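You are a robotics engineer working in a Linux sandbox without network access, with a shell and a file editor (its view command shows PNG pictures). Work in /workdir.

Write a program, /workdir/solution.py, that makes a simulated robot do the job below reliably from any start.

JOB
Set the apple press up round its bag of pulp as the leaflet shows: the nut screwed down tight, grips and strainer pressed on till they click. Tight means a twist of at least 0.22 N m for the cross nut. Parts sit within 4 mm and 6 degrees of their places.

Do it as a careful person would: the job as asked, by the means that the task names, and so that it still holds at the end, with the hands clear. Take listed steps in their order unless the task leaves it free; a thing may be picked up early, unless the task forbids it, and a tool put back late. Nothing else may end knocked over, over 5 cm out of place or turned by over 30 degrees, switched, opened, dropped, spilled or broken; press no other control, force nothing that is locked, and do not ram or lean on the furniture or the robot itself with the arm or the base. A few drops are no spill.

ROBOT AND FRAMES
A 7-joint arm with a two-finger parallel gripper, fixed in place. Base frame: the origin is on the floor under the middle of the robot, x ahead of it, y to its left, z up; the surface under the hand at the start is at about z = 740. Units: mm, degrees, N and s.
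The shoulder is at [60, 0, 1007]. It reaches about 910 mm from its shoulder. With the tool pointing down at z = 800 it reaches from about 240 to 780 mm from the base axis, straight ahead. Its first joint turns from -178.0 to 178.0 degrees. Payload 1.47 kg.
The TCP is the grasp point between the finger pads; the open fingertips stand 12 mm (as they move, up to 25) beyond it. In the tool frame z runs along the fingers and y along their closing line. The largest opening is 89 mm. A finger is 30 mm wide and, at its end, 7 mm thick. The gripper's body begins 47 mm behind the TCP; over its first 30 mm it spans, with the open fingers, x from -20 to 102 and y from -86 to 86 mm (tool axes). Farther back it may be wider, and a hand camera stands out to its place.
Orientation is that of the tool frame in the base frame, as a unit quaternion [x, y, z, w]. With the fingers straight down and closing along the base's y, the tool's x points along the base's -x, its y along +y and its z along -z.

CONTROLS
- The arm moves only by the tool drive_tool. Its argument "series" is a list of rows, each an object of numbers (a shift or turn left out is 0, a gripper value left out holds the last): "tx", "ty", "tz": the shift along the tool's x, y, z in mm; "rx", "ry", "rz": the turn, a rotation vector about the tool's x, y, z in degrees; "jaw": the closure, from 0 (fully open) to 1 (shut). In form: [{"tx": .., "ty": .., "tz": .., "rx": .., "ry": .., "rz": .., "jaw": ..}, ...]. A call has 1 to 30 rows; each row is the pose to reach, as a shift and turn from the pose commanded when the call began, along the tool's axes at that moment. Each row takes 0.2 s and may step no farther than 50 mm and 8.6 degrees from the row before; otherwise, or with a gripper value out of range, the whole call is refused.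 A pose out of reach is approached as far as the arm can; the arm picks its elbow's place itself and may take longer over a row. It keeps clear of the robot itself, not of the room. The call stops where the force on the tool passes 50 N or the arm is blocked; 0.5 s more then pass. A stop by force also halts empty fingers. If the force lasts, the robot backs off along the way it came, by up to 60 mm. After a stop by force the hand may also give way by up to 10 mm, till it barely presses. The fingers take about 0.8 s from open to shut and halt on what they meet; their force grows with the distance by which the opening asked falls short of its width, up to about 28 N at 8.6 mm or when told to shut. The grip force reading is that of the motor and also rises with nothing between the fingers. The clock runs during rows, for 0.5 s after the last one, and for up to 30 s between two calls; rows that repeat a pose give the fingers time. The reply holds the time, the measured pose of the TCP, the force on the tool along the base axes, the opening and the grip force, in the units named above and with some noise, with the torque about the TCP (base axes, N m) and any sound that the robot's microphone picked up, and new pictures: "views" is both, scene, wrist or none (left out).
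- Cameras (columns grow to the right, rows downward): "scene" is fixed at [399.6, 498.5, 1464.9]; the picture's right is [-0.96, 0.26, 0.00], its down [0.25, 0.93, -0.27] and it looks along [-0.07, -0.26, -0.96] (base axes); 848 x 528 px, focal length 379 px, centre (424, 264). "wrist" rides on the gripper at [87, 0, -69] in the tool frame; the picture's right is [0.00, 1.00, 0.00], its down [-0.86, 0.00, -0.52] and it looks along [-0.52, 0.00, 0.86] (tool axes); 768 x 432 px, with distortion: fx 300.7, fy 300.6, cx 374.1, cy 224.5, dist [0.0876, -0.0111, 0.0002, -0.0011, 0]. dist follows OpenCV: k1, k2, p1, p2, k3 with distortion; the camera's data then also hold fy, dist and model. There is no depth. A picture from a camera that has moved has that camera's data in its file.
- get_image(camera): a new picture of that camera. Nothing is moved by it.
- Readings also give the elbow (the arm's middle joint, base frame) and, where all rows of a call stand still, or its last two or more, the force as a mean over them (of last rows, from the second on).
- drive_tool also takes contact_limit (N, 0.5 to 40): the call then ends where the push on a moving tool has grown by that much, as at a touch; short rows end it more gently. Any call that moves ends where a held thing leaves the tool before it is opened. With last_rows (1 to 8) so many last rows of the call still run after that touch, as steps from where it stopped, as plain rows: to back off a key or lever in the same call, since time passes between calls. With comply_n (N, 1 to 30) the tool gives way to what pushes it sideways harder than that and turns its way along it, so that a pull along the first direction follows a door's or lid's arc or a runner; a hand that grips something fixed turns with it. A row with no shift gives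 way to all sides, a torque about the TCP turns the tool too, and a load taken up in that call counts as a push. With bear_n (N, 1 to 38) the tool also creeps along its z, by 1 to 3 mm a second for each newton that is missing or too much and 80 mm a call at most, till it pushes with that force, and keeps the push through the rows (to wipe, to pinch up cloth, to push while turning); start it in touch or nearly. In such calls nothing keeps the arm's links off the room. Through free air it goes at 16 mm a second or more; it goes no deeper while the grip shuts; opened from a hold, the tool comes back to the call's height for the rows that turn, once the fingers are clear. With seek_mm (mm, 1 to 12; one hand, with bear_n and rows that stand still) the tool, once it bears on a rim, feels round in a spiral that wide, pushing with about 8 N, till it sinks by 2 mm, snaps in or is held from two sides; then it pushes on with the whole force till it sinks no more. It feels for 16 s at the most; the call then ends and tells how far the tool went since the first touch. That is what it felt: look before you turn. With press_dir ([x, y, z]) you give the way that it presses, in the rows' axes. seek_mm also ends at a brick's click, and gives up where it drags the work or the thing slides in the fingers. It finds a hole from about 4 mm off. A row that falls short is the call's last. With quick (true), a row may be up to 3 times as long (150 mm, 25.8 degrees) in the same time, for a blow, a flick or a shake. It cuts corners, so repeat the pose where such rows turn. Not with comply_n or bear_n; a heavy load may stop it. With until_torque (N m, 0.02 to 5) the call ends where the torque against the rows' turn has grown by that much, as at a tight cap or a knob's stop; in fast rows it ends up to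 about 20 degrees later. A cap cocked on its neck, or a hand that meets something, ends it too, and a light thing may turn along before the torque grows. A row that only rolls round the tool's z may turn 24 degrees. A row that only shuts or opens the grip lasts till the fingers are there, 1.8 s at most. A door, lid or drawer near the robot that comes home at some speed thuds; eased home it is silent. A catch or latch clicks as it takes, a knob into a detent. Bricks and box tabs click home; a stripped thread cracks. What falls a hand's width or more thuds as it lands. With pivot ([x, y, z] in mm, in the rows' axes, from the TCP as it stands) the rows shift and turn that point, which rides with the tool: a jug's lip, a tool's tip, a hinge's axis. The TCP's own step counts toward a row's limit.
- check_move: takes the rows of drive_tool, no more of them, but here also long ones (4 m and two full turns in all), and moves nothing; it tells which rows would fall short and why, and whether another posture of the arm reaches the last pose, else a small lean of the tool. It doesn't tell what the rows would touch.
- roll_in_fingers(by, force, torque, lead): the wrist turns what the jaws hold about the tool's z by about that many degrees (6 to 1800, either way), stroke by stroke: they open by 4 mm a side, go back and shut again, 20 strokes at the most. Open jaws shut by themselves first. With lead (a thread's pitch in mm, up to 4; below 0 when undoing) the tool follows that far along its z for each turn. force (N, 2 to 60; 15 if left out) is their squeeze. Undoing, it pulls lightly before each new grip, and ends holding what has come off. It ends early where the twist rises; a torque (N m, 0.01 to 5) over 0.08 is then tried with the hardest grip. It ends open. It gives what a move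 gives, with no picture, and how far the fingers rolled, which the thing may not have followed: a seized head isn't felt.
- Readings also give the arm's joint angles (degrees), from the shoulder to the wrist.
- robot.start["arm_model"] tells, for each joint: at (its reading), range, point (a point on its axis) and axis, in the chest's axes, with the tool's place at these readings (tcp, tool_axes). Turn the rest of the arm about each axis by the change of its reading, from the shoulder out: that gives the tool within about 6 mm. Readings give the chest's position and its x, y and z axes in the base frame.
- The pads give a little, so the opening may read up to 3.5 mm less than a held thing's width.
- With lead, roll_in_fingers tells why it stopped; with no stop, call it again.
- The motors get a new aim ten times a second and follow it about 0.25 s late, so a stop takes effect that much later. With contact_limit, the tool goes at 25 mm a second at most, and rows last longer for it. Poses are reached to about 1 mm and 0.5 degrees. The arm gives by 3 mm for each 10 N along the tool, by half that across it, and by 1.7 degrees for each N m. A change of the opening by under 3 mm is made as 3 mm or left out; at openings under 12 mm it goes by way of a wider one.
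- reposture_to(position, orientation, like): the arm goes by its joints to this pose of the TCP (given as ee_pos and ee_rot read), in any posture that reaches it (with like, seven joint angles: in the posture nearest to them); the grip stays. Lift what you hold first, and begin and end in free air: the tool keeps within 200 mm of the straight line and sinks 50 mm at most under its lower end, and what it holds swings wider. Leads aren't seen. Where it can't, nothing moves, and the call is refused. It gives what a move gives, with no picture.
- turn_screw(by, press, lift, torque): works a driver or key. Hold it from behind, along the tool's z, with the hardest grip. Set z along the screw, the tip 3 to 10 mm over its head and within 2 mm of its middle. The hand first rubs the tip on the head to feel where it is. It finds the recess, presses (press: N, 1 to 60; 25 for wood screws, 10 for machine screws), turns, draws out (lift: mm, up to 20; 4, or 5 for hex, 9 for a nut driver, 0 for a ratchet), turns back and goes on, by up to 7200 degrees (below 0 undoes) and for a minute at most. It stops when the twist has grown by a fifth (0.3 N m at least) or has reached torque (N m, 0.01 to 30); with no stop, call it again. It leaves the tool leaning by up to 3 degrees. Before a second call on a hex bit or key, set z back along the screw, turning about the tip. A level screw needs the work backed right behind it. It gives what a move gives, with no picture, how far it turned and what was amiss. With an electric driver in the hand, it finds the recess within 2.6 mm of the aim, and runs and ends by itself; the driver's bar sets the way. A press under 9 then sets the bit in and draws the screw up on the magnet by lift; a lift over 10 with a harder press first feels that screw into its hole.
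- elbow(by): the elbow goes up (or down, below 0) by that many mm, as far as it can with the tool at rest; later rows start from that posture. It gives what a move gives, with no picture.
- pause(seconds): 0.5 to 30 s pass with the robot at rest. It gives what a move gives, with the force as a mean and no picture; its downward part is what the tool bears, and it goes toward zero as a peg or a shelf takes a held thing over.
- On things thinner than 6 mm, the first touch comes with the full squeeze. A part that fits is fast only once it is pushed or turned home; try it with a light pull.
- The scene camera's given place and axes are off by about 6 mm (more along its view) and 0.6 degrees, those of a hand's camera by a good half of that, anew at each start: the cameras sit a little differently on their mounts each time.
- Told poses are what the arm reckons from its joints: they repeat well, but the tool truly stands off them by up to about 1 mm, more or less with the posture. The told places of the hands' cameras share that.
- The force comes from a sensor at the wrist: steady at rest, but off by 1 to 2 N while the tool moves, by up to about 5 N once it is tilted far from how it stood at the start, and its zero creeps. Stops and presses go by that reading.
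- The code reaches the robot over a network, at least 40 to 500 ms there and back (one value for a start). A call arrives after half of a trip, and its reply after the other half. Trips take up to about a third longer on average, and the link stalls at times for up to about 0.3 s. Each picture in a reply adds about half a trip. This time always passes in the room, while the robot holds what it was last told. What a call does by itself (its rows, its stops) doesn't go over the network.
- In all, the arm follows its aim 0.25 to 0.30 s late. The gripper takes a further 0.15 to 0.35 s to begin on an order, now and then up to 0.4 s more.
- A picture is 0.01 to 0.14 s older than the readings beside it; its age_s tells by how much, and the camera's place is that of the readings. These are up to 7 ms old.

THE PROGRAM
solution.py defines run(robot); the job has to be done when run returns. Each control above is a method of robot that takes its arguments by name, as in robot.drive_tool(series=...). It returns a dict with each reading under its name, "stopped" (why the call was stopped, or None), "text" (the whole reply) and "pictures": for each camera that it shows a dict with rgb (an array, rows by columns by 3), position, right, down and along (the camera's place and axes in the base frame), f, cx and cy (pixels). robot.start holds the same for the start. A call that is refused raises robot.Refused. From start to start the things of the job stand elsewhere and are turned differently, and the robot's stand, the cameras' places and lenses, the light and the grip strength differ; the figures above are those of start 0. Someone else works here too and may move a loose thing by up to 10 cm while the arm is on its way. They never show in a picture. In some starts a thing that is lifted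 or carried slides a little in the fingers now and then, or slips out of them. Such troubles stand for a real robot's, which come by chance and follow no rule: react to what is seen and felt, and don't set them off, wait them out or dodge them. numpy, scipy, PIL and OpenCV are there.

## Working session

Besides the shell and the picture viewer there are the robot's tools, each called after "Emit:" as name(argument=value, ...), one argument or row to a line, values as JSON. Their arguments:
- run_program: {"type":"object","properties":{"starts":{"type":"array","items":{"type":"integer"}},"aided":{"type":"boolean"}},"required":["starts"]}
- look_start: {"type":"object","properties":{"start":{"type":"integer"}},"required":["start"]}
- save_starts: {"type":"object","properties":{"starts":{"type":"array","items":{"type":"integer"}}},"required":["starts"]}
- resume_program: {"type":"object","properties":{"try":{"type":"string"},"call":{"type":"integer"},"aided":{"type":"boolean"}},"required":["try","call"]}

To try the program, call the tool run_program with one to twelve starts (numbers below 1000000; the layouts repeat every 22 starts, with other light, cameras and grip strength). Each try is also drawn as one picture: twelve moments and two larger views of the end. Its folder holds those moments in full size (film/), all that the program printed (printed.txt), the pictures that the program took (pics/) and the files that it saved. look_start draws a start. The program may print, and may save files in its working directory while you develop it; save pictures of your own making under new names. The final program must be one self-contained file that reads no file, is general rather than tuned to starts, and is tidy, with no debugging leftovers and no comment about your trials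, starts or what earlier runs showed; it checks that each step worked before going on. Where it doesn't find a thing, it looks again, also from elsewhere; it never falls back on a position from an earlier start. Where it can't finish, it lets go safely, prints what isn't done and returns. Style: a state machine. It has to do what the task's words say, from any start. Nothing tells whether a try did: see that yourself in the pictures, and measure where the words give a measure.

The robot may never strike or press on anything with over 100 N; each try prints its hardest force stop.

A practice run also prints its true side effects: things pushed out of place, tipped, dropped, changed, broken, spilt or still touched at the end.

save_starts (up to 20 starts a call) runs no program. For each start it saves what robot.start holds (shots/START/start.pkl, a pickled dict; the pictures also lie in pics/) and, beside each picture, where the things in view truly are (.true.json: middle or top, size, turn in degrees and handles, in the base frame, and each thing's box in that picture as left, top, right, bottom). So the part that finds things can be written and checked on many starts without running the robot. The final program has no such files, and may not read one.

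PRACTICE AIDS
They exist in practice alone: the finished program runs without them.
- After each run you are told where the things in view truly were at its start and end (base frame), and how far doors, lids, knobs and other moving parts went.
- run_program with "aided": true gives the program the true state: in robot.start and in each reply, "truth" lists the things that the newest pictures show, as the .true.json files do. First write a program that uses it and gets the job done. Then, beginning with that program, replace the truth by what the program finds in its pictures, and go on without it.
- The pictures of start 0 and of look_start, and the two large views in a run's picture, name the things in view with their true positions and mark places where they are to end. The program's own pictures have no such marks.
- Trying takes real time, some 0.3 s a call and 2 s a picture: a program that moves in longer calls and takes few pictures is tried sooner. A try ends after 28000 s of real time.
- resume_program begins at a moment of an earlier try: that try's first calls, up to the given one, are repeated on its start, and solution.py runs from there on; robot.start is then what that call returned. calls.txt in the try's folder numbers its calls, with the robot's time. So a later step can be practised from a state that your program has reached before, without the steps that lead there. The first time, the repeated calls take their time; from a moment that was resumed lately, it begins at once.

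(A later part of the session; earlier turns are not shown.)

Emit:
run_program(
  starts=[73,78,79,86,88,89,90,91,92,93,94,101],
)

```text
start 73: the program ran to its end; ended at 377 s after 137 calls; force stops 0; side effects: none; picture: runs/032_start73/film.png
truly, at the start (base frame, mm): half plate middle [505.0, 225.0, 758.0], turned -44.0 degrees; half plate middle [600.0, 294.0, 758.0], turned -48.0 degrees; press block middle [358.0, 175.0, 752.0], turned 38.0 degrees; press block middle [293.0, 231.0, 752.0], turned 24.0 degrees; press block middle [424.0, 122.0, 752.0], turned 65.0 degrees; press block middle [483.0, 63.0, 752.0], turned 44.0 degrees; press block middle [573.0, 40.0, 752.0], turned 55.0 degrees; press block middle [759.0, 16.0, 752.0], turned 60.0 degrees; thrust plate middle [690.0, 116.0, 753.0], turned -125.0 degrees; blue juice dish middle [143.0, 387.0, 762.0], turned 24.0 degrees; green basket half middle [373.0, 610.0, 792.0], turned -115.0 degrees; red basket half middle [175.0, 536.0, 792.0], turned 138.0 degrees; basket pin middle [82.0, 694.0, 795.0], turned -45.0 degrees; basket pin middle [121.0, 733.0, 795.0], turned -45.0 degrees; cross nut middle [220.0, 813.0, 755.0], turned 163.0 degrees; outlet strainer middle [44.0, 656.0, 791.0], turned -45.0 degrees
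truly, at the end (base frame, mm): half plate middle [505.0, 225.0, 758.0], turned -44.0 degrees; half plate middle [600.0, 294.0, 758.0], turned -48.0 degrees; press block middle [358.0, 175.0, 752.0], turned 38.0 degrees; press block middle [293.0, 231.0, 752.0], turned 24.0 degrees; press block middle [424.0, 122.0, 752.0], turned 65.0 degrees; press block middle [483.0, 63.0, 752.0], turned 44.0 degrees; press block middle [573.0, 40.0, 752.0], turned 55.0 degrees; press block middle [759.0, 16.0, 752.0], turned 60.0 degrees; thrust plate middle [690.0, 116.0, 753.0], turned -125.0 degrees; blue juice dish middle [143.0, 387.0, 762.0], turned 24.0 degrees; green basket half middle [574.0, 657.0, 787.0], turned -116.0 degrees; red basket half middle [175.0, 536.0, 792.0], turned 138.0 degrees; basket pin middle [82.0, 694.0, 795.0], turned -45.0 degrees; basket pin middle [121.0, 733.0, 795.0], turned -45.0 degrees; cross nut middle [220.0, 813.0, 755.0], turned 163.0 degrees; yellow grip middle [679.0, -48.0, 752.0], turned -31.0 degrees
green half: it left the fingers
green half: it has slid too far in the fingers
green half: it has slid too far in the fingers
green half: it has slid too far in the fingers
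Not done: green half, red half, pin, pin, half plate, half plate, block, block, block, block, block, block, thrust plate, nut, grip, grip, dish, strainer

start 78: the program ran to its end; ended at 784 s after 338 calls; force stops 0; side effects: none; picture: runs/032_start78/film.png
truly, at the start (base frame, mm): half plate middle [650.0, 164.0, 758.0], turned -44.0 degrees; half plate middle [675.0, 315.0, 758.0], turned -53.0 degrees; press block middle [356.0, 283.0, 754.0], turned 130.0 degrees; press block middle [472.0, 121.0, 752.0], turned 46.0 degrees; press block middle [494.0, 211.0, 752.0], turned 48.0 degrees; press block middle [510.0, 96.0, 752.0], turned 40.0 degrees; press block middle [544.0, 52.0, 752.0], turned 39.0 degrees; press block middle [678.0, -74.0, 752.0], turned -98.0 degrees; thrust plate middle [857.0, 98.0, 753.0], turned -111.0 degrees; blue juice dish middle [215.0, 358.0, 762.0], turned -40.0 degrees; green basket half middle [423.0, 616.0, 792.0], turned 173.0 degrees; red basket half middle [215.0, 527.0, 792.0], turned 135.0 degrees; basket pin middle [152.0, 694.0, 795.0], turned -45.0 degrees; basket pin middle [191.0, 733.0, 795.0], turned -45.0 degrees; cross nut middle [7.0, 654.0, 755.0], turned -158.0 degrees; outlet strainer middle [115.0, 656.0, 791.0], turned -45.0 degrees
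truly, at the end (base frame, mm): half plate middle [467.0, 360.0, 933.0], turned 13.0 degrees; half plate middle [284.0, 574.0, 761.0], turned -93.0 degrees; press block middle [356.0, 283.0, 754.0], turned 130.0 degrees; press block middle [472.0, 121.0, 752.0], turned 46.0 degrees; press block middle [494.0, 211.0, 752.0], turned 48.0 degrees; press block middle [510.0, 96.0, 752.0], turned 40.0 degrees; press block middle [544.0, 52.0, 752.0], turned 39.0 degrees; press block middle [678.0, -74.0, 752.0], turned -98.0 degrees; thrust plate middle [857.0, 98.0, 753.0], turned -111.0 degrees; blue juice dish middle [215.0, 358.0, 762.0], turned -40.0 degrees; green basket half middle [513.0, 440.0, 862.0], turned -44.0 degrees; red basket half middle [461.0, 386.0, 862.0], turned 136.0 degrees; basket pin middle [416.0, 483.0, 868.0], turned 26.0 degrees; basket pin middle [557.0, 344.0, 868.0], turned 15.0 degrees; cross nut middle [7.0, 654.0, 755.0], turned -158.0 degrees; outlet strainer middle [115.0, 656.0, 791.0], turned -45.0 degrees
red half: it left the fingers
half plate: it left the fingers
half plate: it left the fingers
half plate: it left the fingers
half plate: it isn't in view
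Not done: half plate, half plate, block, block, block, block, block, block, thrust plate, nut, grip, grip, dish, strainer

start 79: the program ran to its end; ended at 477 s after 237 calls; force stops 0; side effects: none; picture: runs/032_start79/film.png
truly, at the start (base frame, mm): half plate middle [571.0, 173.0, 758.0], turned -43.0 degrees; half plate middle [629.0, 293.0, 758.0], turned -44.0 degrees; press block middle [359.0, 192.0, 752.0], turned 70.0 degrees; press block middle [225.0, 287.0, 752.0], turned -81.0 degrees; press block middle [412.0, 144.0, 752.0], turned 35.0 degrees; press block middle [513.0, 50.0, 752.0], turned 81.0 degrees; press block middle [792.0, 197.0, 752.0], turned -37.0 degrees; press block middle [580.0, -73.0, 752.0], turned 165.0 degrees; thrust plate middle [690.0, 30.0, 753.0], turned -12.0 degrees; blue juice dish middle [189.0, 431.0, 762.0], turned -148.0 degrees; green basket half middle [492.0, 560.0, 792.0], turned 152.0 degrees; red basket half middle [233.0, 675.0, 792.0], turned 49.0 degrees; basket pin middle [82.0, 694.0, 795.0], turned -45.0 degrees; basket pin middle [121.0, 733.0, 795.0], turned -45.0 degrees; cross nut middle [64.0, 491.0, 755.0], turned 72.0 degrees; outlet strainer middle [44.0, 656.0, 791.0], turned -45.0 degrees
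truly, at the end (base frame, mm): half plate middle [571.0, 173.0, 758.0], turned -43.0 degrees; half plate middle [629.0, 293.0, 758.0], turned -44.0 degrees; press block middle [359.0, 192.0, 752.0], turned 70.0 degrees; press block middle [223.0, 278.0, 752.0], turned -76.0 degrees; press block middle [412.0, 144.0, 752.0], turned 35.0 degrees; press block middle [513.0, 50.0, 752.0], turned 81.0 degrees; press block middle [792.0, 197.0, 752.0], turned -37.0 degrees; press block middle [580.0, -73.0, 752.0], turned 165.0 degrees; thrust plate middle [690.0, 30.0, 753.0], turned -12.0 degrees; blue juice dish middle [186.0, 431.0, 762.0], turned -150.0 degrees; green basket half middle [442.0, 441.0, 862.0], turned -45.0 degrees; red basket half middle [387.0, 386.0, 862.0], turned 134.0 degrees; basket pin middle [177.0, 348.0, 746.0], turned -34.0 degrees; basket pin middle [345.0, 483.0, 868.0], turned -180.0 degrees; cross nut middle [64.0, 491.0, 755.0], turned 72.0 degrees; outlet strainer middle [44.0, 656.0, 791.0], turned -45.0 degrees
pin: it left the fingers
pin: it isn't in view
pin: it isn't in view
pin: it isn't in view
pin: it isn't in view
Not done: pin, half plate, half plate, block, block, block, block, block, block, thrust plate, nut, grip, grip, dish, strainer

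start 86: the program ran to its end; ended at 1724 s after 745 calls; force stops 0; side effects: none; picture: runs/032_start86/film.png
truly, at the start (base frame, mm): half plate middle [481.0, -112.0, 758.0], turned -98.0 degrees; half plate middle [604.0, -157.0, 758.0], turned -100.0 degrees; press block middle [351.0, -60.0, 752.0], turned 142.0 degrees; press block middle [307.0, 228.0, 752.0], turned 101.0 degrees; press block middle [334.0, -182.0, 752.0], turned 4.0 degrees; press block middle [388.0, -423.0, 752.0], turned 60.0 degrees; press block middle [360.0, -246.0, 752.0], turned 14.0 degrees; press block middle [340.0, -302.0, 752.0], turned -4.0 degrees; thrust plate middle [576.0, -392.0, 753.0], turned -15.0 degrees; blue juice dish middle [318.0, 363.0, 762.0], turned 110.0 degrees; green basket half middle [740.0, 290.0, 792.0], turned -168.0 degrees; red basket half middle [466.0, 352.0, 792.0], turned 74.0 degrees; basket pin middle [499.0, 533.0, 795.0], turned -90.0 degrees; basket pin middle [554.0, 533.0, 795.0], turned -90.0 degrees; cross nut middle [340.0, 513.0, 755.0], turned -96.0 degrees; outlet strainer middle [445.0, 533.0, 791.0], turned -90.0 degrees
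truly, at the end (base frame, mm): half plate middle [498.0, 98.0, 908.0], turned 91.0 degrees; half plate middle [573.0, 100.0, 908.0], turned -89.0 degrees; press block middle [535.0, 137.0, 930.0], turned -179.0 degrees; press block middle [574.0, 100.0, 946.0], turned 91.0 degrees; press block middle [537.0, 60.0, 962.0], turned 1.0 degrees; press block middle [536.0, 61.0, 930.0], turned -179.0 degrees; press block middle [535.0, 137.0, 962.0], turned 2.0 degrees; press block middle [498.0, 98.0, 946.0], turned 91.0 degrees; thrust plate middle [536.0, 98.0, 987.0], turned 38.0 degrees; blue juice dish middle [370.0, 98.0, 762.0], turned -90.0 degrees; green basket half middle [573.0, 99.0, 862.0], turned -90.0 degrees; red basket half middle [498.0, 99.0, 862.0], turned 90.0 degrees; basket pin middle [535.0, 199.0, 868.0], turned 165.0 degrees; basket pin middle [536.0, 0.0, 868.0], turned 150.0 degrees; cross nut middle [535.0, 98.0, 1020.0], turned 142.0 degrees; outlet strainer middle [397.0, 98.0, 818.0], turned -1.0 degrees
block: it left the fingers
block: the fingers didn't close on it
grip: it left the fingers
dish: it left the fingers
dish: the fingers didn't close on it
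The press is set up.

start 88: the program ran to its end; ended at 1238 s after 581 calls; force stops 0; side effects: none; picture: runs/032_start88/film.png
truly, at the start (base frame, mm): half plate middle [560.0, 166.0, 758.0], turned -46.0 degrees; half plate middle [661.0, 283.0, 758.0], turned -40.0 degrees; press block middle [625.0, -126.0, 752.0], turned -44.0 degrees; press block middle [406.0, 147.0, 752.0], turned 43.0 degrees; press block middle [455.0, 83.0, 752.0], turned 26.0 degrees; press block middle [506.0, 27.0, 752.0], turned 60.0 degrees; press block middle [569.0, -12.0, 752.0], turned 39.0 degrees; press block middle [653.0, -59.0, 752.0], turned -41.0 degrees; thrust plate middle [784.0, 105.0, 753.0], turned 94.0 degrees; blue juice dish middle [199.0, 344.0, 762.0], turned 47.0 degrees; green basket half middle [584.0, 580.0, 792.0], turned 68.0 degrees; red basket half middle [232.0, 512.0, 792.0], turned 116.0 degrees; basket pin middle [117.0, 659.0, 795.0], turned -45.0 degrees; basket pin middle [156.0, 698.0, 795.0], turned -45.0 degrees; cross nut middle [11.0, 684.0, 755.0], turned 72.0 degrees; outlet strainer middle [79.0, 621.0, 791.0], turned -45.0 degrees
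truly, at the end (base frame, mm): half plate middle [477.0, 403.0, 908.0], turned -44.0 degrees; half plate middle [424.0, 350.0, 908.0], turned 136.0 degrees; press block middle [423.0, 404.0, 930.0], turned 46.0 degrees; press block middle [424.0, 403.0, 962.0], turned 46.0 degrees; press block middle [476.0, 404.0, 946.0], turned 135.0 degrees; press block middle [477.0, 350.0, 962.0], turned -134.0 degrees; press block middle [424.0, 349.0, 946.0], turned 135.0 degrees; press block middle [477.0, 349.0, 930.0], turned 46.0 degrees; thrust plate middle [451.0, 376.0, 987.0], turned 125.0 degrees; blue juice dish middle [335.0, 260.0, 762.0], turned -45.0 degrees; green basket half middle [478.0, 404.0, 862.0], turned -45.0 degrees; red basket half middle [424.0, 351.0, 862.0], turned 134.0 degrees; basket pin middle [381.0, 448.0, 868.0], turned 16.0 degrees; basket pin middle [521.0, 306.0, 868.0], turned -164.0 degrees; cross nut middle [451.0, 377.0, 1020.0], turned 9.0 degrees; outlet strainer middle [353.0, 279.0, 818.0], turned 45.0 degrees
The press is set up.

start 89: the program ran to its end; ended at 846 s after 297 calls; force stops 0; side effects: none; picture: runs/032_start89/film.png
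truly, at the start (base frame, mm): half plate middle [590.0, 162.0, 758.0], turned -43.0 degrees; half plate middle [692.0, 266.0, 758.0], turned -42.0 degrees; press block middle [363.0, 145.0, 752.0], turned -84.0 degrees; press block middle [448.0, 96.0, 752.0], turned 51.0 degrees; press block middle [472.0, 50.0, 752.0], turned 51.0 degrees; press block middle [517.0, 25.0, 752.0], turned 51.0 degrees; press block middle [560.0, -5.0, 752.0], turned 40.0 degrees; press block middle [668.0, -136.0, 752.0], turned -43.0 degrees; thrust plate middle [789.0, 37.0, 753.0], turned -111.0 degrees; blue juice dish middle [284.0, 309.0, 762.0], turned -36.0 degrees; green basket half middle [324.0, 617.0, 792.0], turned -23.0 degrees; red basket half middle [199.0, 534.0, 792.0], turned 135.0 degrees; basket pin middle [117.0, 659.0, 795.0], turned -45.0 degrees; basket pin middle [156.0, 698.0, 795.0], turned -45.0 degrees; cross nut middle [66.0, 437.0, 755.0], turned -35.0 degrees; outlet strainer middle [79.0, 621.0, 791.0], turned -45.0 degrees
truly, at the end (base frame, mm): half plate middle [590.0, 162.0, 758.0], turned -43.0 degrees; half plate middle [692.0, 266.0, 758.0], turned -42.0 degrees; press block middle [363.0, 145.0, 752.0], turned -84.0 degrees; press block middle [448.0, 96.0, 752.0], turned 51.0 degrees; press block middle [472.0, 50.0, 752.0], turned 51.0 degrees; press block middle [517.0, 25.0, 752.0], turned 51.0 degrees; press block middle [560.0, -5.0, 752.0], turned 40.0 degrees; press block middle [668.0, -136.0, 752.0], turned -43.0 degrees; thrust plate middle [789.0, 37.0, 753.0], turned -111.0 degrees; blue juice dish middle [289.0, 310.0, 762.0], turned -38.0 degrees; green basket half middle [478.0, 405.0, 862.0], turned -45.0 degrees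; red basket half middle [187.0, 239.0, 788.0], turned 29.0 degrees; basket pin middle [117.0, 659.0, 795.0], turned -45.0 degrees; basket pin middle [156.0, 698.0, 795.0], turned -45.0 degrees; cross nut middle [67.0, 440.0, 755.0], turned -38.0 degrees; outlet strainer middle [79.0, 621.0, 791.0], turned -45.0 degrees
red half: it left the fingers
Not done: red half, pin, pin, half plate, half plate, block, block, block, block, block, block, thrust plate, nut, grip, grip, dish, strainer

start 90: the program ran to its end; ended at 1796 s after 710 calls; force stops 0; side effects: none; picture: runs/032_start90/film.png
truly, at the start (base frame, mm): half plate middle [474.0, -255.0, 758.0], turned -78.0 degrees; half plate middle [593.0, -278.0, 758.0], turned -78.0 degrees; press block middle [263.0, -519.0, 752.0], turned 81.0 degrees; press block middle [327.0, -103.0, 752.0], turned 121.0 degrees; press block middle [341.0, -239.0, 752.0], turned -80.0 degrees; press block middle [336.0, -361.0, 752.0], turned -2.0 degrees; press block middle [365.0, -424.0, 752.0], turned 178.0 degrees; press block middle [402.0, -568.0, 752.0], turned -70.0 degrees; thrust plate middle [524.0, -461.0, 753.0], turned 129.0 degrees; blue juice dish middle [614.0, 263.0, 762.0], turned 95.0 degrees; green basket half middle [690.0, 107.0, 792.0], turned -167.0 degrees; red basket half middle [393.0, 182.0, 792.0], turned 142.0 degrees; basket pin middle [499.0, 383.0, 795.0], turned -90.0 degrees; basket pin middle [554.0, 383.0, 795.0], turned -90.0 degrees; cross nut middle [335.0, 379.0, 755.0], turned 37.0 degrees; outlet strainer middle [445.0, 383.0, 791.0], turned -90.0 degrees
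truly, at the end (base frame, mm): half plate middle [573.0, -51.0, 908.0], turned -89.0 degrees; half plate middle [498.0, -52.0, 908.0], turned 91.0 degrees; press block middle [574.0, -51.0, 946.0], turned 91.0 degrees; press block middle [536.0, -89.0, 962.0], turned -180.0 degrees; press block middle [535.0, -14.0, 930.0], turned 0.0 degrees; press block middle [537.0, -90.0, 930.0], turned 1.0 degrees; press block middle [498.0, -52.0, 946.0], turned -90.0 degrees; press block middle [535.0, -13.0, 962.0], turned 1.0 degrees; thrust plate middle [536.0, -53.0, 987.0], turned 148.0 degrees; blue juice dish middle [371.0, -52.0, 762.0], turned 90.0 degrees; green basket half middle [574.0, -51.0, 862.0], turned -90.0 degrees; red basket half middle [499.0, -51.0, 862.0], turned 90.0 degrees; basket pin middle [536.0, -151.0, 868.0], turned 136.0 degrees; basket pin middle [536.0, 48.0, 868.0], turned -45.0 degrees; cross nut middle [535.0, -52.0, 1020.0], turned -56.0 degrees; outlet strainer middle [397.0, -52.0, 818.0], turned 73.0 degrees
block: it left the fingers
thrust plate: it left the fingers
nut: it met something on the bench
grip: it left the fingers
The press is set up.

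start 91: the program ran to its end; ended at 1363 s after 612 calls; force stops 0; side effects: none; picture: runs/032_start91/film.png
truly, at the start (base frame, mm): half plate middle [488.0, 240.0, 758.0], turned -47.0 degrees; half plate middle [607.0, 301.0, 758.0], turned -49.0 degrees; press block middle [320.0, 211.0, 752.0], turned 52.0 degrees; press block middle [374.0, 181.0, 752.0], turned 43.0 degrees; press block middle [427.0, 117.0, 752.0], turned 35.0 degrees; press block middle [305.0, 275.0, 752.0], turned 40.0 degrees; press block middle [476.0, 51.0, 752.0], turned 43.0 degrees; press block middle [538.0, 8.0, 752.0], turned -106.0 degrees; thrust plate middle [648.0, 118.0, 753.0], turned 132.0 degrees; blue juice dish middle [145.0, 363.0, 762.0], turned 16.0 degrees; green basket half middle [257.0, 737.0, 792.0], turned -34.0 degrees; red basket half middle [135.0, 571.0, 792.0], turned 125.0 degrees; basket pin middle [46.0, 730.0, 795.0], turned -45.0 degrees; basket pin middle [85.0, 769.0, 795.0], turned -45.0 degrees; cross nut middle [-34.0, 540.0, 760.0], turned -49.0 degrees; outlet strainer middle [9.0, 692.0, 791.0], turned -45.0 degrees
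truly, at the end (base frame, mm): half plate middle [354.0, 421.0, 908.0], turned 134.0 degrees; half plate middle [407.0, 475.0, 908.0], turned -45.0 degrees; press block middle [407.0, 422.0, 962.0], turned 45.0 degrees; press block middle [354.0, 475.0, 930.0], turned 45.0 degrees; press block middle [407.0, 421.0, 930.0], turned 45.0 degrees; press block middle [354.0, 475.0, 962.0], turned 46.0 degrees; press block middle [408.0, 476.0, 946.0], turned 135.0 degrees; press block middle [354.0, 421.0, 946.0], turned 135.0 degrees; thrust plate middle [380.0, 448.0, 987.0], turned 173.0 degrees; blue juice dish middle [263.0, 333.0, 762.0], turned 135.0 degrees; green basket half middle [407.0, 474.0, 862.0], turned -45.0 degrees; red basket half middle [354.0, 421.0, 862.0], turned 135.0 degrees; basket pin middle [311.0, 518.0, 868.0], turned 180.0 degrees; basket pin middle [451.0, 377.0, 868.0], turned -30.0 degrees; cross nut middle [380.0, 448.0, 1020.0], turned -171.0 degrees; outlet strainer middle [282.0, 350.0, 818.0], turned 59.0 degrees
The press is set up.

start 92: the program ran to its end; ended at 1573 s after 694 calls; force stops 0; side effects: none; picture: runs/032_start92/film.png
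truly, at the start (base frame, mm): half plate middle [440.0, -324.0, 758.0], turned -90.0 degrees; half plate middle [566.0, -327.0, 758.0], turned -86.0 degrees; press block middle [269.0, -90.0, 752.0], turned -98.0 degrees; press block middle [286.0, -270.0, 752.0], turned -36.0 degrees; press block middle [308.0, -360.0, 752.0], turned 2.0 degrees; press block middle [279.0, -408.0, 752.0], turned -4.0 degrees; press block middle [364.0, -482.0, 752.0], turned 33.0 degrees; press block middle [324.0, -611.0, 752.0], turned -68.0 degrees; thrust plate middle [509.0, -507.0, 753.0], turned -91.0 degrees; blue juice dish middle [304.0, 116.0, 762.0], turned 22.0 degrees; green basket half middle [662.0, 141.0, 792.0], turned -161.0 degrees; red basket half middle [435.0, 141.0, 792.0], turned 88.0 degrees; basket pin middle [449.0, 333.0, 795.0], turned -90.0 degrees; basket pin middle [504.0, 333.0, 795.0], turned -90.0 degrees; cross nut middle [280.0, 297.0, 755.0], turned -94.0 degrees; outlet strainer middle [395.0, 333.0, 791.0], turned -90.0 degrees
truly, at the end (base frame, mm): half plate middle [447.0, -102.0, 908.0], turned 91.0 degrees; half plate middle [522.0, -101.0, 908.0], turned -89.0 degrees; press block middle [485.0, -140.0, 962.0], turned -179.0 degrees; press block middle [483.0, -64.0, 962.0], turned 1.0 degrees; press block middle [446.0, -103.0, 946.0], turned -89.0 degrees; press block middle [484.0, -64.0, 930.0], turned 1.0 degrees; press block middle [485.0, -140.0, 930.0], turned -179.0 degrees; press block middle [522.0, -101.0, 946.0], turned -89.0 degrees; thrust plate middle [485.0, -101.0, 987.0], turned -59.0 degrees; blue juice dish middle [321.0, -103.0, 762.0], turned -90.0 degrees; green basket half middle [523.0, -100.0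, 862.0], turned -90.0 degrees; red basket half middle [447.0, -101.0, 862.0], turned 90.0 degrees; basket pin middle [486.0, -200.0, 868.0], turned 135.0 degrees; basket pin middle [485.0, -2.0, 868.0], turned -29.0 degrees; cross nut middle [485.0, -102.0, 1020.0], turned 107.0 degrees; outlet strainer middle [347.0, -102.0, 818.0], turned 76.0 degrees
half plate: it left the fingers
block: the fingers met something on the way down
block: it left the fingers
The press is set up.

start 93: the program ran to its end; ended at 1600 s after 743 calls; force stops 0; side effects: none; picture: runs/032_start93/film.png
truly, at the start (base frame, mm): half plate middle [484.0, -226.0, 758.0], turned -84.0 degrees; half plate middle [610.0, -213.0, 758.0], turned -117.0 degrees; press block middle [350.0, -100.0, 752.0], turned -162.0 degrees; press block middle [325.0, -291.0, 752.0], turned 8.0 degrees; press block middle [345.0, -247.0, 752.0], turned 0.0 degrees; press block middle [336.0, -533.0, 752.0], turned 163.0 degrees; press block middle [417.0, -368.0, 752.0], turned -5.0 degrees; press block middle [347.0, -465.0, 752.0], turned -8.0 degrees; thrust plate middle [611.0, -483.0, 753.0], turned -86.0 degrees; blue juice dish middle [310.0, 308.0, 762.0], turned 28.0 degrees; green basket half middle [758.0, 220.0, 792.0], turned -8.0 degrees; red basket half middle [493.0, 268.0, 792.0], turned -61.0 degrees; basket pin middle [499.0, 433.0, 795.0], turned -90.0 degrees; basket pin middle [554.0, 433.0, 795.0], turned -90.0 degrees; cross nut middle [362.0, 527.0, 755.0], turned 161.0 degrees; outlet strainer middle [445.0, 433.0, 791.0], turned -90.0 degrees
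truly, at the end (base frame, mm): half plate middle [497.0, -3.0, 908.0], turned 90.0 degrees; half plate middle [572.0, -3.0, 908.0], turned -90.0 degrees; press block middle [535.0, 35.0, 962.0], turned 180.0 degrees; press block middle [572.0, -3.0, 946.0], turned 89.0 degrees; press block middle [534.0, -41.0, 962.0], turned -180.0 degrees; press block middle [534.0, -41.0, 930.0], turned 180.0 degrees; press block middle [535.0, 35.0, 930.0], turned 0.0 degrees; press block middle [496.0, -3.0, 946.0], turned -91.0 degrees; thrust plate middle [536.0, -2.0, 987.0], turned -49.0 degrees; blue juice dish middle [371.0, -1.0, 762.0], turned 90.0 degrees; green basket half middle [573.0, -2.0, 862.0], turned -90.0 degrees; red basket half middle [498.0, -2.0, 862.0], turned 90.0 degrees; basket pin middle [535.0, -102.0, 868.0], turned 136.0 degrees; basket pin middle [536.0, 97.0, 868.0], turned -44.0 degrees; cross nut middle [535.0, -2.0, 1020.0], turned 109.0 degrees; outlet strainer middle [397.0, -2.0, 818.0], turned 73.0 degrees
block: it left the fingers
grip: it left the fingers
dish: it doesn't go into its place
The press is set up.

start 94: the program ran to its end; ended at 1812 s after 736 calls; force stops 0; side effects: none; picture: runs/032_start94/film.png
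truly, at the start (base frame, mm): half plate middle [477.0, -195.0, 758.0], turned -89.0 degrees; half plate middle [608.0, -178.0, 758.0], turned -127.0 degrees; press block middle [363.0, -314.0, 752.0], turned 9.0 degrees; press block middle [328.0, -106.0, 752.0], turned -165.0 degrees; press block middle [348.0, -190.0, 752.0], turned -12.0 degrees; press block middle [325.0, -253.0, 752.0], turned 11.0 degrees; press block middle [418.0, -402.0, 752.0], turned 132.0 degrees; press block middle [330.0, -467.0, 752.0], turned 83.0 degrees; thrust plate middle [553.0, -375.0, 753.0], turned -94.0 degrees; blue juice dish middle [345.0, 530.0, 762.0], turned -107.0 degrees; green basket half middle [647.0, 248.0, 792.0], turned 140.0 degrees; red basket half middle [424.0, 327.0, 792.0], turned 94.0 degrees; basket pin middle [499.0, 483.0, 795.0], turned -90.0 degrees; basket pin middle [554.0, 483.0, 795.0], turned -90.0 degrees; cross nut middle [293.0, 336.0, 755.0], turned -83.0 degrees; outlet strainer middle [445.0, 483.0, 791.0], turned -90.0 degrees
truly, at the end (base frame, mm): half plate middle [496.0, 49.0, 908.0], turned 91.0 degrees; half plate middle [571.0, 50.0, 908.0], turned -89.0 degrees; press block middle [496.0, 48.0, 946.0], turned -89.0 degrees; press block middle [533.0, 87.0, 962.0], turned -178.0 degrees; press block middle [572.0, 50.0, 946.0], turned 91.0 degrees; press block middle [535.0, 11.0, 962.0], turned -179.0 degrees; press block middle [533.0, 87.0, 930.0], turned -179.0 degrees; press block middle [535.0, 11.0, 930.0], turned -179.0 degrees; thrust plate middle [535.0, 49.0, 987.0], turned -51.0 degrees; blue juice dish middle [371.0, 47.0, 762.0], turned 90.0 degrees; green basket half middle [573.0, 49.0, 862.0], turned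 -90.0 degrees; red basket half middle [497.0, 49.0, 862.0], turned 90.0 degrees; basket pin middle [535.0, 148.0, 868.0], turned -29.0 degrees; basket pin middle [535.0, -50.0, 868.0], turned 135.0 degrees; cross nut middle [535.0, 48.0, 1020.0], turned 122.0 degrees; outlet strainer middle [397.0, 48.0, 818.0], turned 15.0 degrees
block: it left the fingers
block: it left the fingers
The press is set up.

start 101: the program ran to its end; ended at 1695 s after 813 calls; force stops 0; side effects: press grip on the floor; picture: runs/032_start101/film.png
truly, at the start (base frame, mm): half plate middle [571.0, 173.0, 758.0], turned -43.0 degrees; half plate middle [629.0, 293.0, 758.0], turned -44.0 degrees; press block middle [359.0, 192.0, 752.0], turned 70.0 degrees; press block middle [225.0, 287.0, 752.0], turned -81.0 degrees; press block middle [412.0, 144.0, 752.0], turned 35.0 degrees; press block middle [513.0, 50.0, 752.0], turned 81.0 degrees; press block middle [792.0, 197.0, 752.0], turned -37.0 degrees; press block middle [580.0, -73.0, 752.0], turned 165.0 degrees; thrust plate middle [690.0, 30.0, 753.0], turned -12.0 degrees; blue juice dish middle [189.0, 431.0, 762.0], turned -148.0 degrees; green basket half middle [492.0, 560.0, 792.0], turned 152.0 degrees; red basket half middle [233.0, 675.0, 792.0], turned 49.0 degrees; basket pin middle [82.0, 694.0, 795.0], turned -45.0 degrees; basket pin middle [121.0, 733.0, 795.0], turned -45.0 degrees; cross nut middle [64.0, 491.0, 755.0], turned 72.0 degrees; outlet strainer middle [44.0, 656.0, 791.0], turned -45.0 degrees
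truly, at the end (base frame, mm): half plate middle [440.0, 439.0, 908.0], turned -43.0 degrees; half plate middle [388.0, 385.0, 908.0], turned 136.0 degrees; press block middle [440.0, 386.0, 962.0], turned 46.0 degrees; press block middle [386.0, 438.0, 962.0], turned -135.0 degrees; press block middle [441.0, 386.0, 930.0], turned 46.0 degrees; press block middle [387.0, 385.0, 946.0], turned -44.0 degrees; press block middle [440.0, 439.0, 946.0], turned 136.0 degrees; press block middle [386.0, 439.0, 930.0], turned -134.0 degrees; thrust plate middle [415.0, 413.0, 987.0], turned 31.0 degrees; blue juice dish middle [189.0, 431.0, 762.0], turned -148.0 degrees; green basket half middle [441.0, 440.0, 862.0], turned -45.0 degrees; red basket half middle [388.0, 386.0, 862.0], turned 135.0 degrees; basket pin middle [344.0, 482.0, 868.0], turned 30.0 degrees; basket pin middle [486.0, 343.0, 868.0], turned 2.0 degrees; cross nut middle [415.0, 412.0, 1020.0], turned -33.0 degrees; outlet strainer middle [44.0, 656.0, 791.0], turned -45.0 degrees
block: the fingers didn't close on it
grip: it isn't seen in its place
grip: it isn't seen in the fingers
grip: it doesn't go into its place
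grip: the fingers didn't come down on it
Not done: grip, grip, dish, strainer
```

```bash
cd /workdir; python3 tmp/sm.py 032 | cut -c1-170; tail -n +17 tmp/tp_all.txt; grep -h ODD runs/032*/log.txt | head; grep -h -A8 CRASH runs/032*/log.txt | head -30
```

```text
032_start101 give_up 811
      #228 block grasp: the fingers didn't close on it
      #380 nut shift it
      #534 grip placed 0.33 [-0.2 6.6 2.0 0.4 1.1 -0.0]
      #534 grip inspect: it isn't seen in its place
      #537 searched [('grip', 1)]
      #582 grip hold 0.46 [-0.5, -0.1, 2.6, 0.1, -1.2, -0.2]
      #586 grip lower: it isn't seen in the fingers
      #610 searched [('grip', 1)]
      #639 grip shift it
      #681 grip lower: it doesn't go into its place
      #760 grip hold 0.66 [-6.8, 0.4, 8.8, -0.6, 3.8, -0.8]
      #804 grip press_home: the fingers didn't come down on it
032_start73 give_up 135
      #40 green half DROP
      #40 green half lift: it left the fingers
      #57 green half shift it
      #57 green half seen 0.43 [-0.09 0.04 0.41]
      #65 green half hold 0.47 [1.4, -0.9, 0.4, 2.5, -7.0, -1.3]
      #68 green half carry: it has slid too far in the fingers
      #73 green half hold 0.54 [2.6, -0.2, 2.8, 0.9, -11.5, -0.6]
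      #73 green half hold 0.57 [4.1, 0.5, 3.3, 1.1, -12.6, -0.1]
      #73 green half line_up: it has slid too far in the fingers
      #99 green half shift it
      #108 green half hold 0.34 [4.6, -0.3, 2.3, -1.5, 4.4, -1.5]
      #114 green half hold 0.48 [-0.4, -0.6, 4.9, -2.1, 9.2, -1.6]
      #114 green half line_up: it has slid too far in the fingers
      #120 green half hold 0.58 [-4.1, -0.8, 7.7, -1.6, 10.8, -0.6]
      #120 green half hold 0.64 [-6.4, -1.0, 9.5, -1.4, 11.7, -0.3]
      #120 green half hold 0.65 [-7.4, -1.2, 10.4, -1.4, 12.2, -0.2]
      #131 green half seen 0.49 [-0.90 0.80 0.71]
032_start78 give_up 336
      #71 red half DROP
      #71 red half carry: it left the fingers
      #103 red half shift it
      #216 half plate DROP
      #216 half plate carry: it left the fingers
      #242 half plate DROP
      #242 half plate carry: it left the fingers
      #248 searched [('half plate', 1)]
      #286 half plate DROP
      #286 half plate carry: it left the fingers
      #292 searched [('half plate', 2)]
      #318 half plate plan: it isn't in view
      #320 searched [('half plate', 1)]
032_start79 give_up 235
      #46 green half hold 0.58 [0.4, -0.4, 4.4, -0.2, -0.3, 0.1]
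      #46 green half hold 0.57 [0.3, -0.4, 4.6, -0.2, -0.3, 0.0]
      #46 green half hold 0.61 [0.3, -0.4, 4.6, -0.2, -0.3, 0.0]
      #77 red half hold 0.62 [-1.1, 0.1, 6.6, -0.0, 0.3, -0.0]
      #77 red half hold 0.64 [-1.0, 0.1, 6.3, 0.1, 0.3, -0.0]
      #77 red half hold 0.61 [-1.0, 0.2, 6.3, 0.1, 0.4, -0.0]
      #106 pin DROP
      #106 pin carry: it left the fingers
      #111 searched [('pin', 1)]
      #154 pin hold 0.69 [-0.7, 0.2, -0.3, -4.0, -0.2, -0.5]
      #162 pin plan: it isn't in view
      #164 searched [('pin', 1)]
      #181 pin plan: it isn't in view
      #183 searched [('pin', 1)]
      #199 pin plan: it isn't in view
      #201 searched [('pin', 1)]
      #217 pin plan: it isn't in view
      #219 searched [('pin', 1)]
032_start86 finish 744
      #68 red half hold 0.60 [-0.6, 0.3, 4.1, -0.1, -0.3, -0.0]
      #74 red half hold 0.61 [-0.8, 0.3, 4.0, -0.1, -0.1, 0.0]
      #74 red half hold 0.63 [-0.7, 0.3, 4.0, 0.0, -0.1, 0.1]
      #121 pin hold 0.82 [-0.2, 0.0, -0.0, -4.6, -0.3, -1.0]
      #127 pin hold 0.83 [-0.2, 0.2, -0.0, -4.5, -0.3, -1.0]
      #247 block DROP
      #247 block lift: it left the fingers
      #288 block grasp: the fingers didn't close on it
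      #523 grip DROP
      #523 grip carry: it left the fingers
      #588 dish DROP
      #588 dish carry: it left the fingers
      #608 dish grasp: the fingers didn't close on it
      #627 dish shift it
      #631 dish shift it
      #652 dish shift it
      #714 strainer hold 0.67 [-1.4, 0.0, 7.4, 0.1, -0.7, 0.0]
      #714 strainer hold 0.72 [-1.3, 0.1, 7.2, 0.1, -0.7, 0.0]
032_start88 finish 580
      #341 nut shift it
032_start89 give_up 295
      #71 red half DROP
      #71 red half carry: it left the fingers
      #103 red half seen 0.30 [0.7 2.2 -0.1]
      #135 red half shift it
      #135 red half seen 0.40 [-5.7 -1.8 0.2]
      #167 red half seen 0.30 [-0.81 0.88 0.01]
      #199 red half shift it
      #199 red half seen 0.39 [-5.7 -2.0 0.3]
      #231 red half shift it
      #231 red half seen 0.25 [-0.45 0.97 0.10]
      #263 red half seen 0.30 [0.3 1.7 -0.1]
032_start90 finish 709
      #290 block DROP
      #290 block carry: it left the fingers
      #358 thrust plate DROP
      #358 thrust plate lift: it left the fingers
      #406 thrust plate tip: it met something on the bench
      #501 grip DROP
      #501 grip lift: it left the fingers
      #568 grip shift it
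      #671 strainer hold 0.69 [-1.9, -0.1, 7.0, 0.4, -0.7, 0.0]
      #671 strainer hold 0.68 [-1.7, -0.1, 6.9, 0.4, -0.8, 0.0]
032_start91 finish 611
032_start92 finish 693
      #74 red half hold 0.57 [-0.0, 0.3, 3.5, 0.1, 0.0, -0.3]
      #74 red half hold 0.58 [0.1, 0.2, 3.2, 0.1, 0.1, -0.2]
      #74 red half hold 0.60 [-0.1, 0.3, 4.2, 0.1, 0.1, -0.2]
      #108 pin hold 0.79 [-0.2, 0.1, -0.4, -3.6, 1.0, -0.1]
      #131 pin hold 0.76 [1.0, 0.3, 2.3, -5.7, -0.1, -0.2]
      #131 pin hold 0.78 [0.8, 0.1, 2.4, -5.8, 0.0, -0.1]
      #151 half plate DROP
      #151 half plate lift: it left the fingers
      #242 block grasp: the fingers met something on the way down
      #271 block DROP
      #271 block lift: it left the fingers
      #382 block shift it
      #565 grip shift it
032_start93 finish 742
      #47 green half hold 0.56 [-2.1, -0.0, 5.9, -0.3, -0.0, -0.5]
      #47 green half hold 0.58 [-2.0, 0.0, 5.6, -0.1, -0.1, -0.5]
      #47 green half hold 0.57 [-2.3, 0.0, 5.9, -0.6, -0.1, -0.7]
      #105 pin hold 0.63 [-0.3, 0.1, -0.9, -4.1, 0.8, -0.2]
      #105 pin hold 0.75 [-0.1, -0.0, -0.9, -4.1, 0.5, -0.2]
      #216 block DROP
      #216 block lift: it left the fingers
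      #373 nut shift it
      #519 grip DROP
      #519 grip lift: it left the fingers
      #599 dish lower: it doesn't go into its place
      #690 dish hold 0.82 [-0.3, 0.3, 8.0, 0.2, -1.0, -0.4]
      #690 dish hold 0.83 [-0.2, 0.4, 7.9, 0.3, -1.0, -0.3]
032_start94 finish 735
      #206 block hold 0.41 [2.3, -0.1, 4.0, 0.6, -0.6, -0.1]
      #206 block hold 0.42 [2.1, -0.1, 4.8, 0.5, 0.6, -0.1]
      #287 block DROP
      #287 block lift: it left the fingers
      #318 block hold 0.72 [2.3, -0.0, 3.1, -0.1, 1.9, -0.0]
      #318 block hold 0.76 [2.3, -0.0, 3.2, -0.1, 1.9, -0.0]
      #363 block DROP
      #363 block lift: it left the fingers
      #376 block let it
      #427 block hold 0.49 [-0.69, 0.17, -0.23, 0.01, 0.06, -0.44]
      #547 grip shift it
      #610 grip shift it
green half {1: 12}
red half {1: 11}
pin {1: 19}
half plate {1: 13, 2: 2, 10: 1}
block {1: 45, 2: 5}
thrust plate {1: 7, 2: 1}
nut {1: 8, 2: 3}
grip {1: 21, 2: 2, 10: 1}
dish {1: 10, 10: 1}
strainer {1: 4, 2: 3}
== 16 |gr f1|re f1|pi f1|pi f1|ha f3(30,30)|ha f3|bl f3|bl f3|bl f3(30,30)|bl f4|bl f4|bl f7|th f1|nu t3 f0|gr f1|gr f2|di f4|st f3
== 17 |gr f1|re f1|pi f1|pi f1|ha f3|ha f3|bl f3|bl f3|bl f4|bl f4|bl f3|bl f4|th f0|nu s2 t4 f1 t97|gr f0|gr f0|di f6 t25|st f3 t46
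== 18 |gr f1|re f1|pi f1 t49|pi f1 t36|ha f3 t32|ha f3 t28|bl f3 t30|bl f3 t20|bl f3(30,30) t16|bl f9|bl f3 t20|bl f3 t16|th f1|nu t4 f1|gr f0|gr f0|di f4|st f2
== 19 |gr f1|re f5|pi f1|pi f1|ha f3|ha f3|bl f3|bl f3|bl f3|bl f4|bl f3|bl f4|th f1|nu t3 f1|gr f0|gr f0|di f6 t16|st f2 t29
== 20 |gr f1|re f1|pi f1 t27|pi f2 t16|ha f3(30,30)|ha f3|bl f3 t17|bl f3 t17|bl f3(30,30)|bl f4|bl f3|bl f3|th f1|nu t3 f2|gr f0|gr f0|di f2 t16|st f2 t24
== 21 |gr f1|re f1|pi f1|pi f1 t15|ha f3(30,30)|ha f3|bl f3|bl f3|bl f4|bl f4(30,30)|bl f4|bl f4|th f1|nu t3 f0|gr f0|gr f1|di f2 t16|st f2 t27
survey #0 t0 w1 ODD [-81.1 -46.5  37.2 116.3  27.1 102.6 132.7]
release #412 t912 w1632 ODD [ 42.2  43.8 -32.2  96.2  -8.7  53.5 -68.4]
plan #414 t916 w1635 ODD [ 44.5  37.2 -35.1  94.9  -9.7  60.9 -71.1]
approach #414 t916 w1636 ODD [ 44.5  37.2 -35.1  94.9  -9.7  60.9 -71.1]
survey #0 t0 w1 ODD [  58.5  -18.5  -19.5   98.5   -6.    99.  -141. ]
survey #0 t0 w1 ODD [-100.8  -48.6   44.9  113.3   32.9  103.   120.9]
line_up #182 t422 w996 ODD [  3.3  -2.8  16.9 119.1  -9.   66.8 -66.4]
lower #187 t430 w1014 ODD [  3.3  -0.4  16.9 117.1 -10.2  66.9 -66.3]
release #189 t439 w1022 ODD [  3.4   1.7  16.9 120.4 -11.5  61.9 -64.4]
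inspect #191 t443 w1024 ODD [  3.6  -1.7  16.7 112.6  -9.6  72.8 -67.1]
```

```bash
cd /workdir; ./lg 032_start73 33 140 420
```

```text
grasp #35: | grasp 14.00 13.00 [0.21 0.01 0.52 -0.56 0.23 0.02] [0.20 -0.30 0.10]
lift #40: | STOP drive_tool: stopped in row 8: the held thing left the tool | TROUBLE it left the fingers
search #45: | look 49 | look 53 | look 57 | searched []
plan #57: | plan green half shift it on the bench 3.99 [462.0 601.9 786.3] [24.8 76.8 102.8] [0.98 -0.17]
approach #57: | look 61 | seen 0.43 [-0.09 0.04 0.41]
grasp #61: | grasp 10.40 8.80 [-1.1 -1.0 0.2 0.1 -0.1 -0.0] [0.40 -0.40 0.20]
lift #65: | lifted 10.40 [0.4 -0.6 -1.5] [0.18 0.23 0.02] | look 68 | hold 0.47 0.03 [1.4 -0.9 0.4 2.5 -7.0 -1.3]
carry #68: | TROUBLE it has slid too far in the fingers
line_up #73: | look 74 | hold 0.54 0.03 [2.6 -0.2 2.8 0.9 -11.5 -0.6] | look 78 | hold 0.57 0.03 [4.1 0.5 3.3 1.1 -12.6 -0.1] | TROUBLE it has slid too far in the fingers
search #87: | look 91 | look 95 | look 99 | searched []
plan #99: | plan green half shift it on the bench 4.73 [455.4 608.1 785.4] [24.8 76.8 102.8] [-0.98 -0.17]
approach #99: | look 103 | seen 0.59 [0.78 0.04 -0.03]
grasp #103: | grasp 8.60 8.80 [0.7 -0.4 1.1 -0.6 -0.4 0.1] [0.70 -0.60 0.40]
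lift #108: | lifted 8.60 [0.5 -0.5 -1.9] [0.17 0.25 0.01] | look 111 | hold 0.34 0.06 [4.6 -0.3 2.3 -1.5 4.4 -1.5]
line_up #114: | look 115 | hold 0.48 0.06 [-0.4 -0.6 4.9 -2.1 9.2 -1.6] | TROUBLE it has slid too far in the fingers
line_up #120: | look 121 | hold 0.58 0.03 [-4.1 -0.8 7.7 -1.6 10.8 -0.6] | look 125 | hold 0.64 0.03 [-6.4 -1.0 9.5 -1.4 11.7 -0.3] | look 127 | hold 0.65 0.03 [-7.4 -1.2 10.4 -1.4 12.2 -0.2]
lower #128: | lowered 0 -2.98 False [0.00 0.00]
plan #131: | plan green half fit it 6.38 [574.6 656.3 786.3] [60.0 53.3 102.9] [0.77 -0.64]
approach #131: | look 135 | seen 0.49 [-0.90 0.80 0.71]
```

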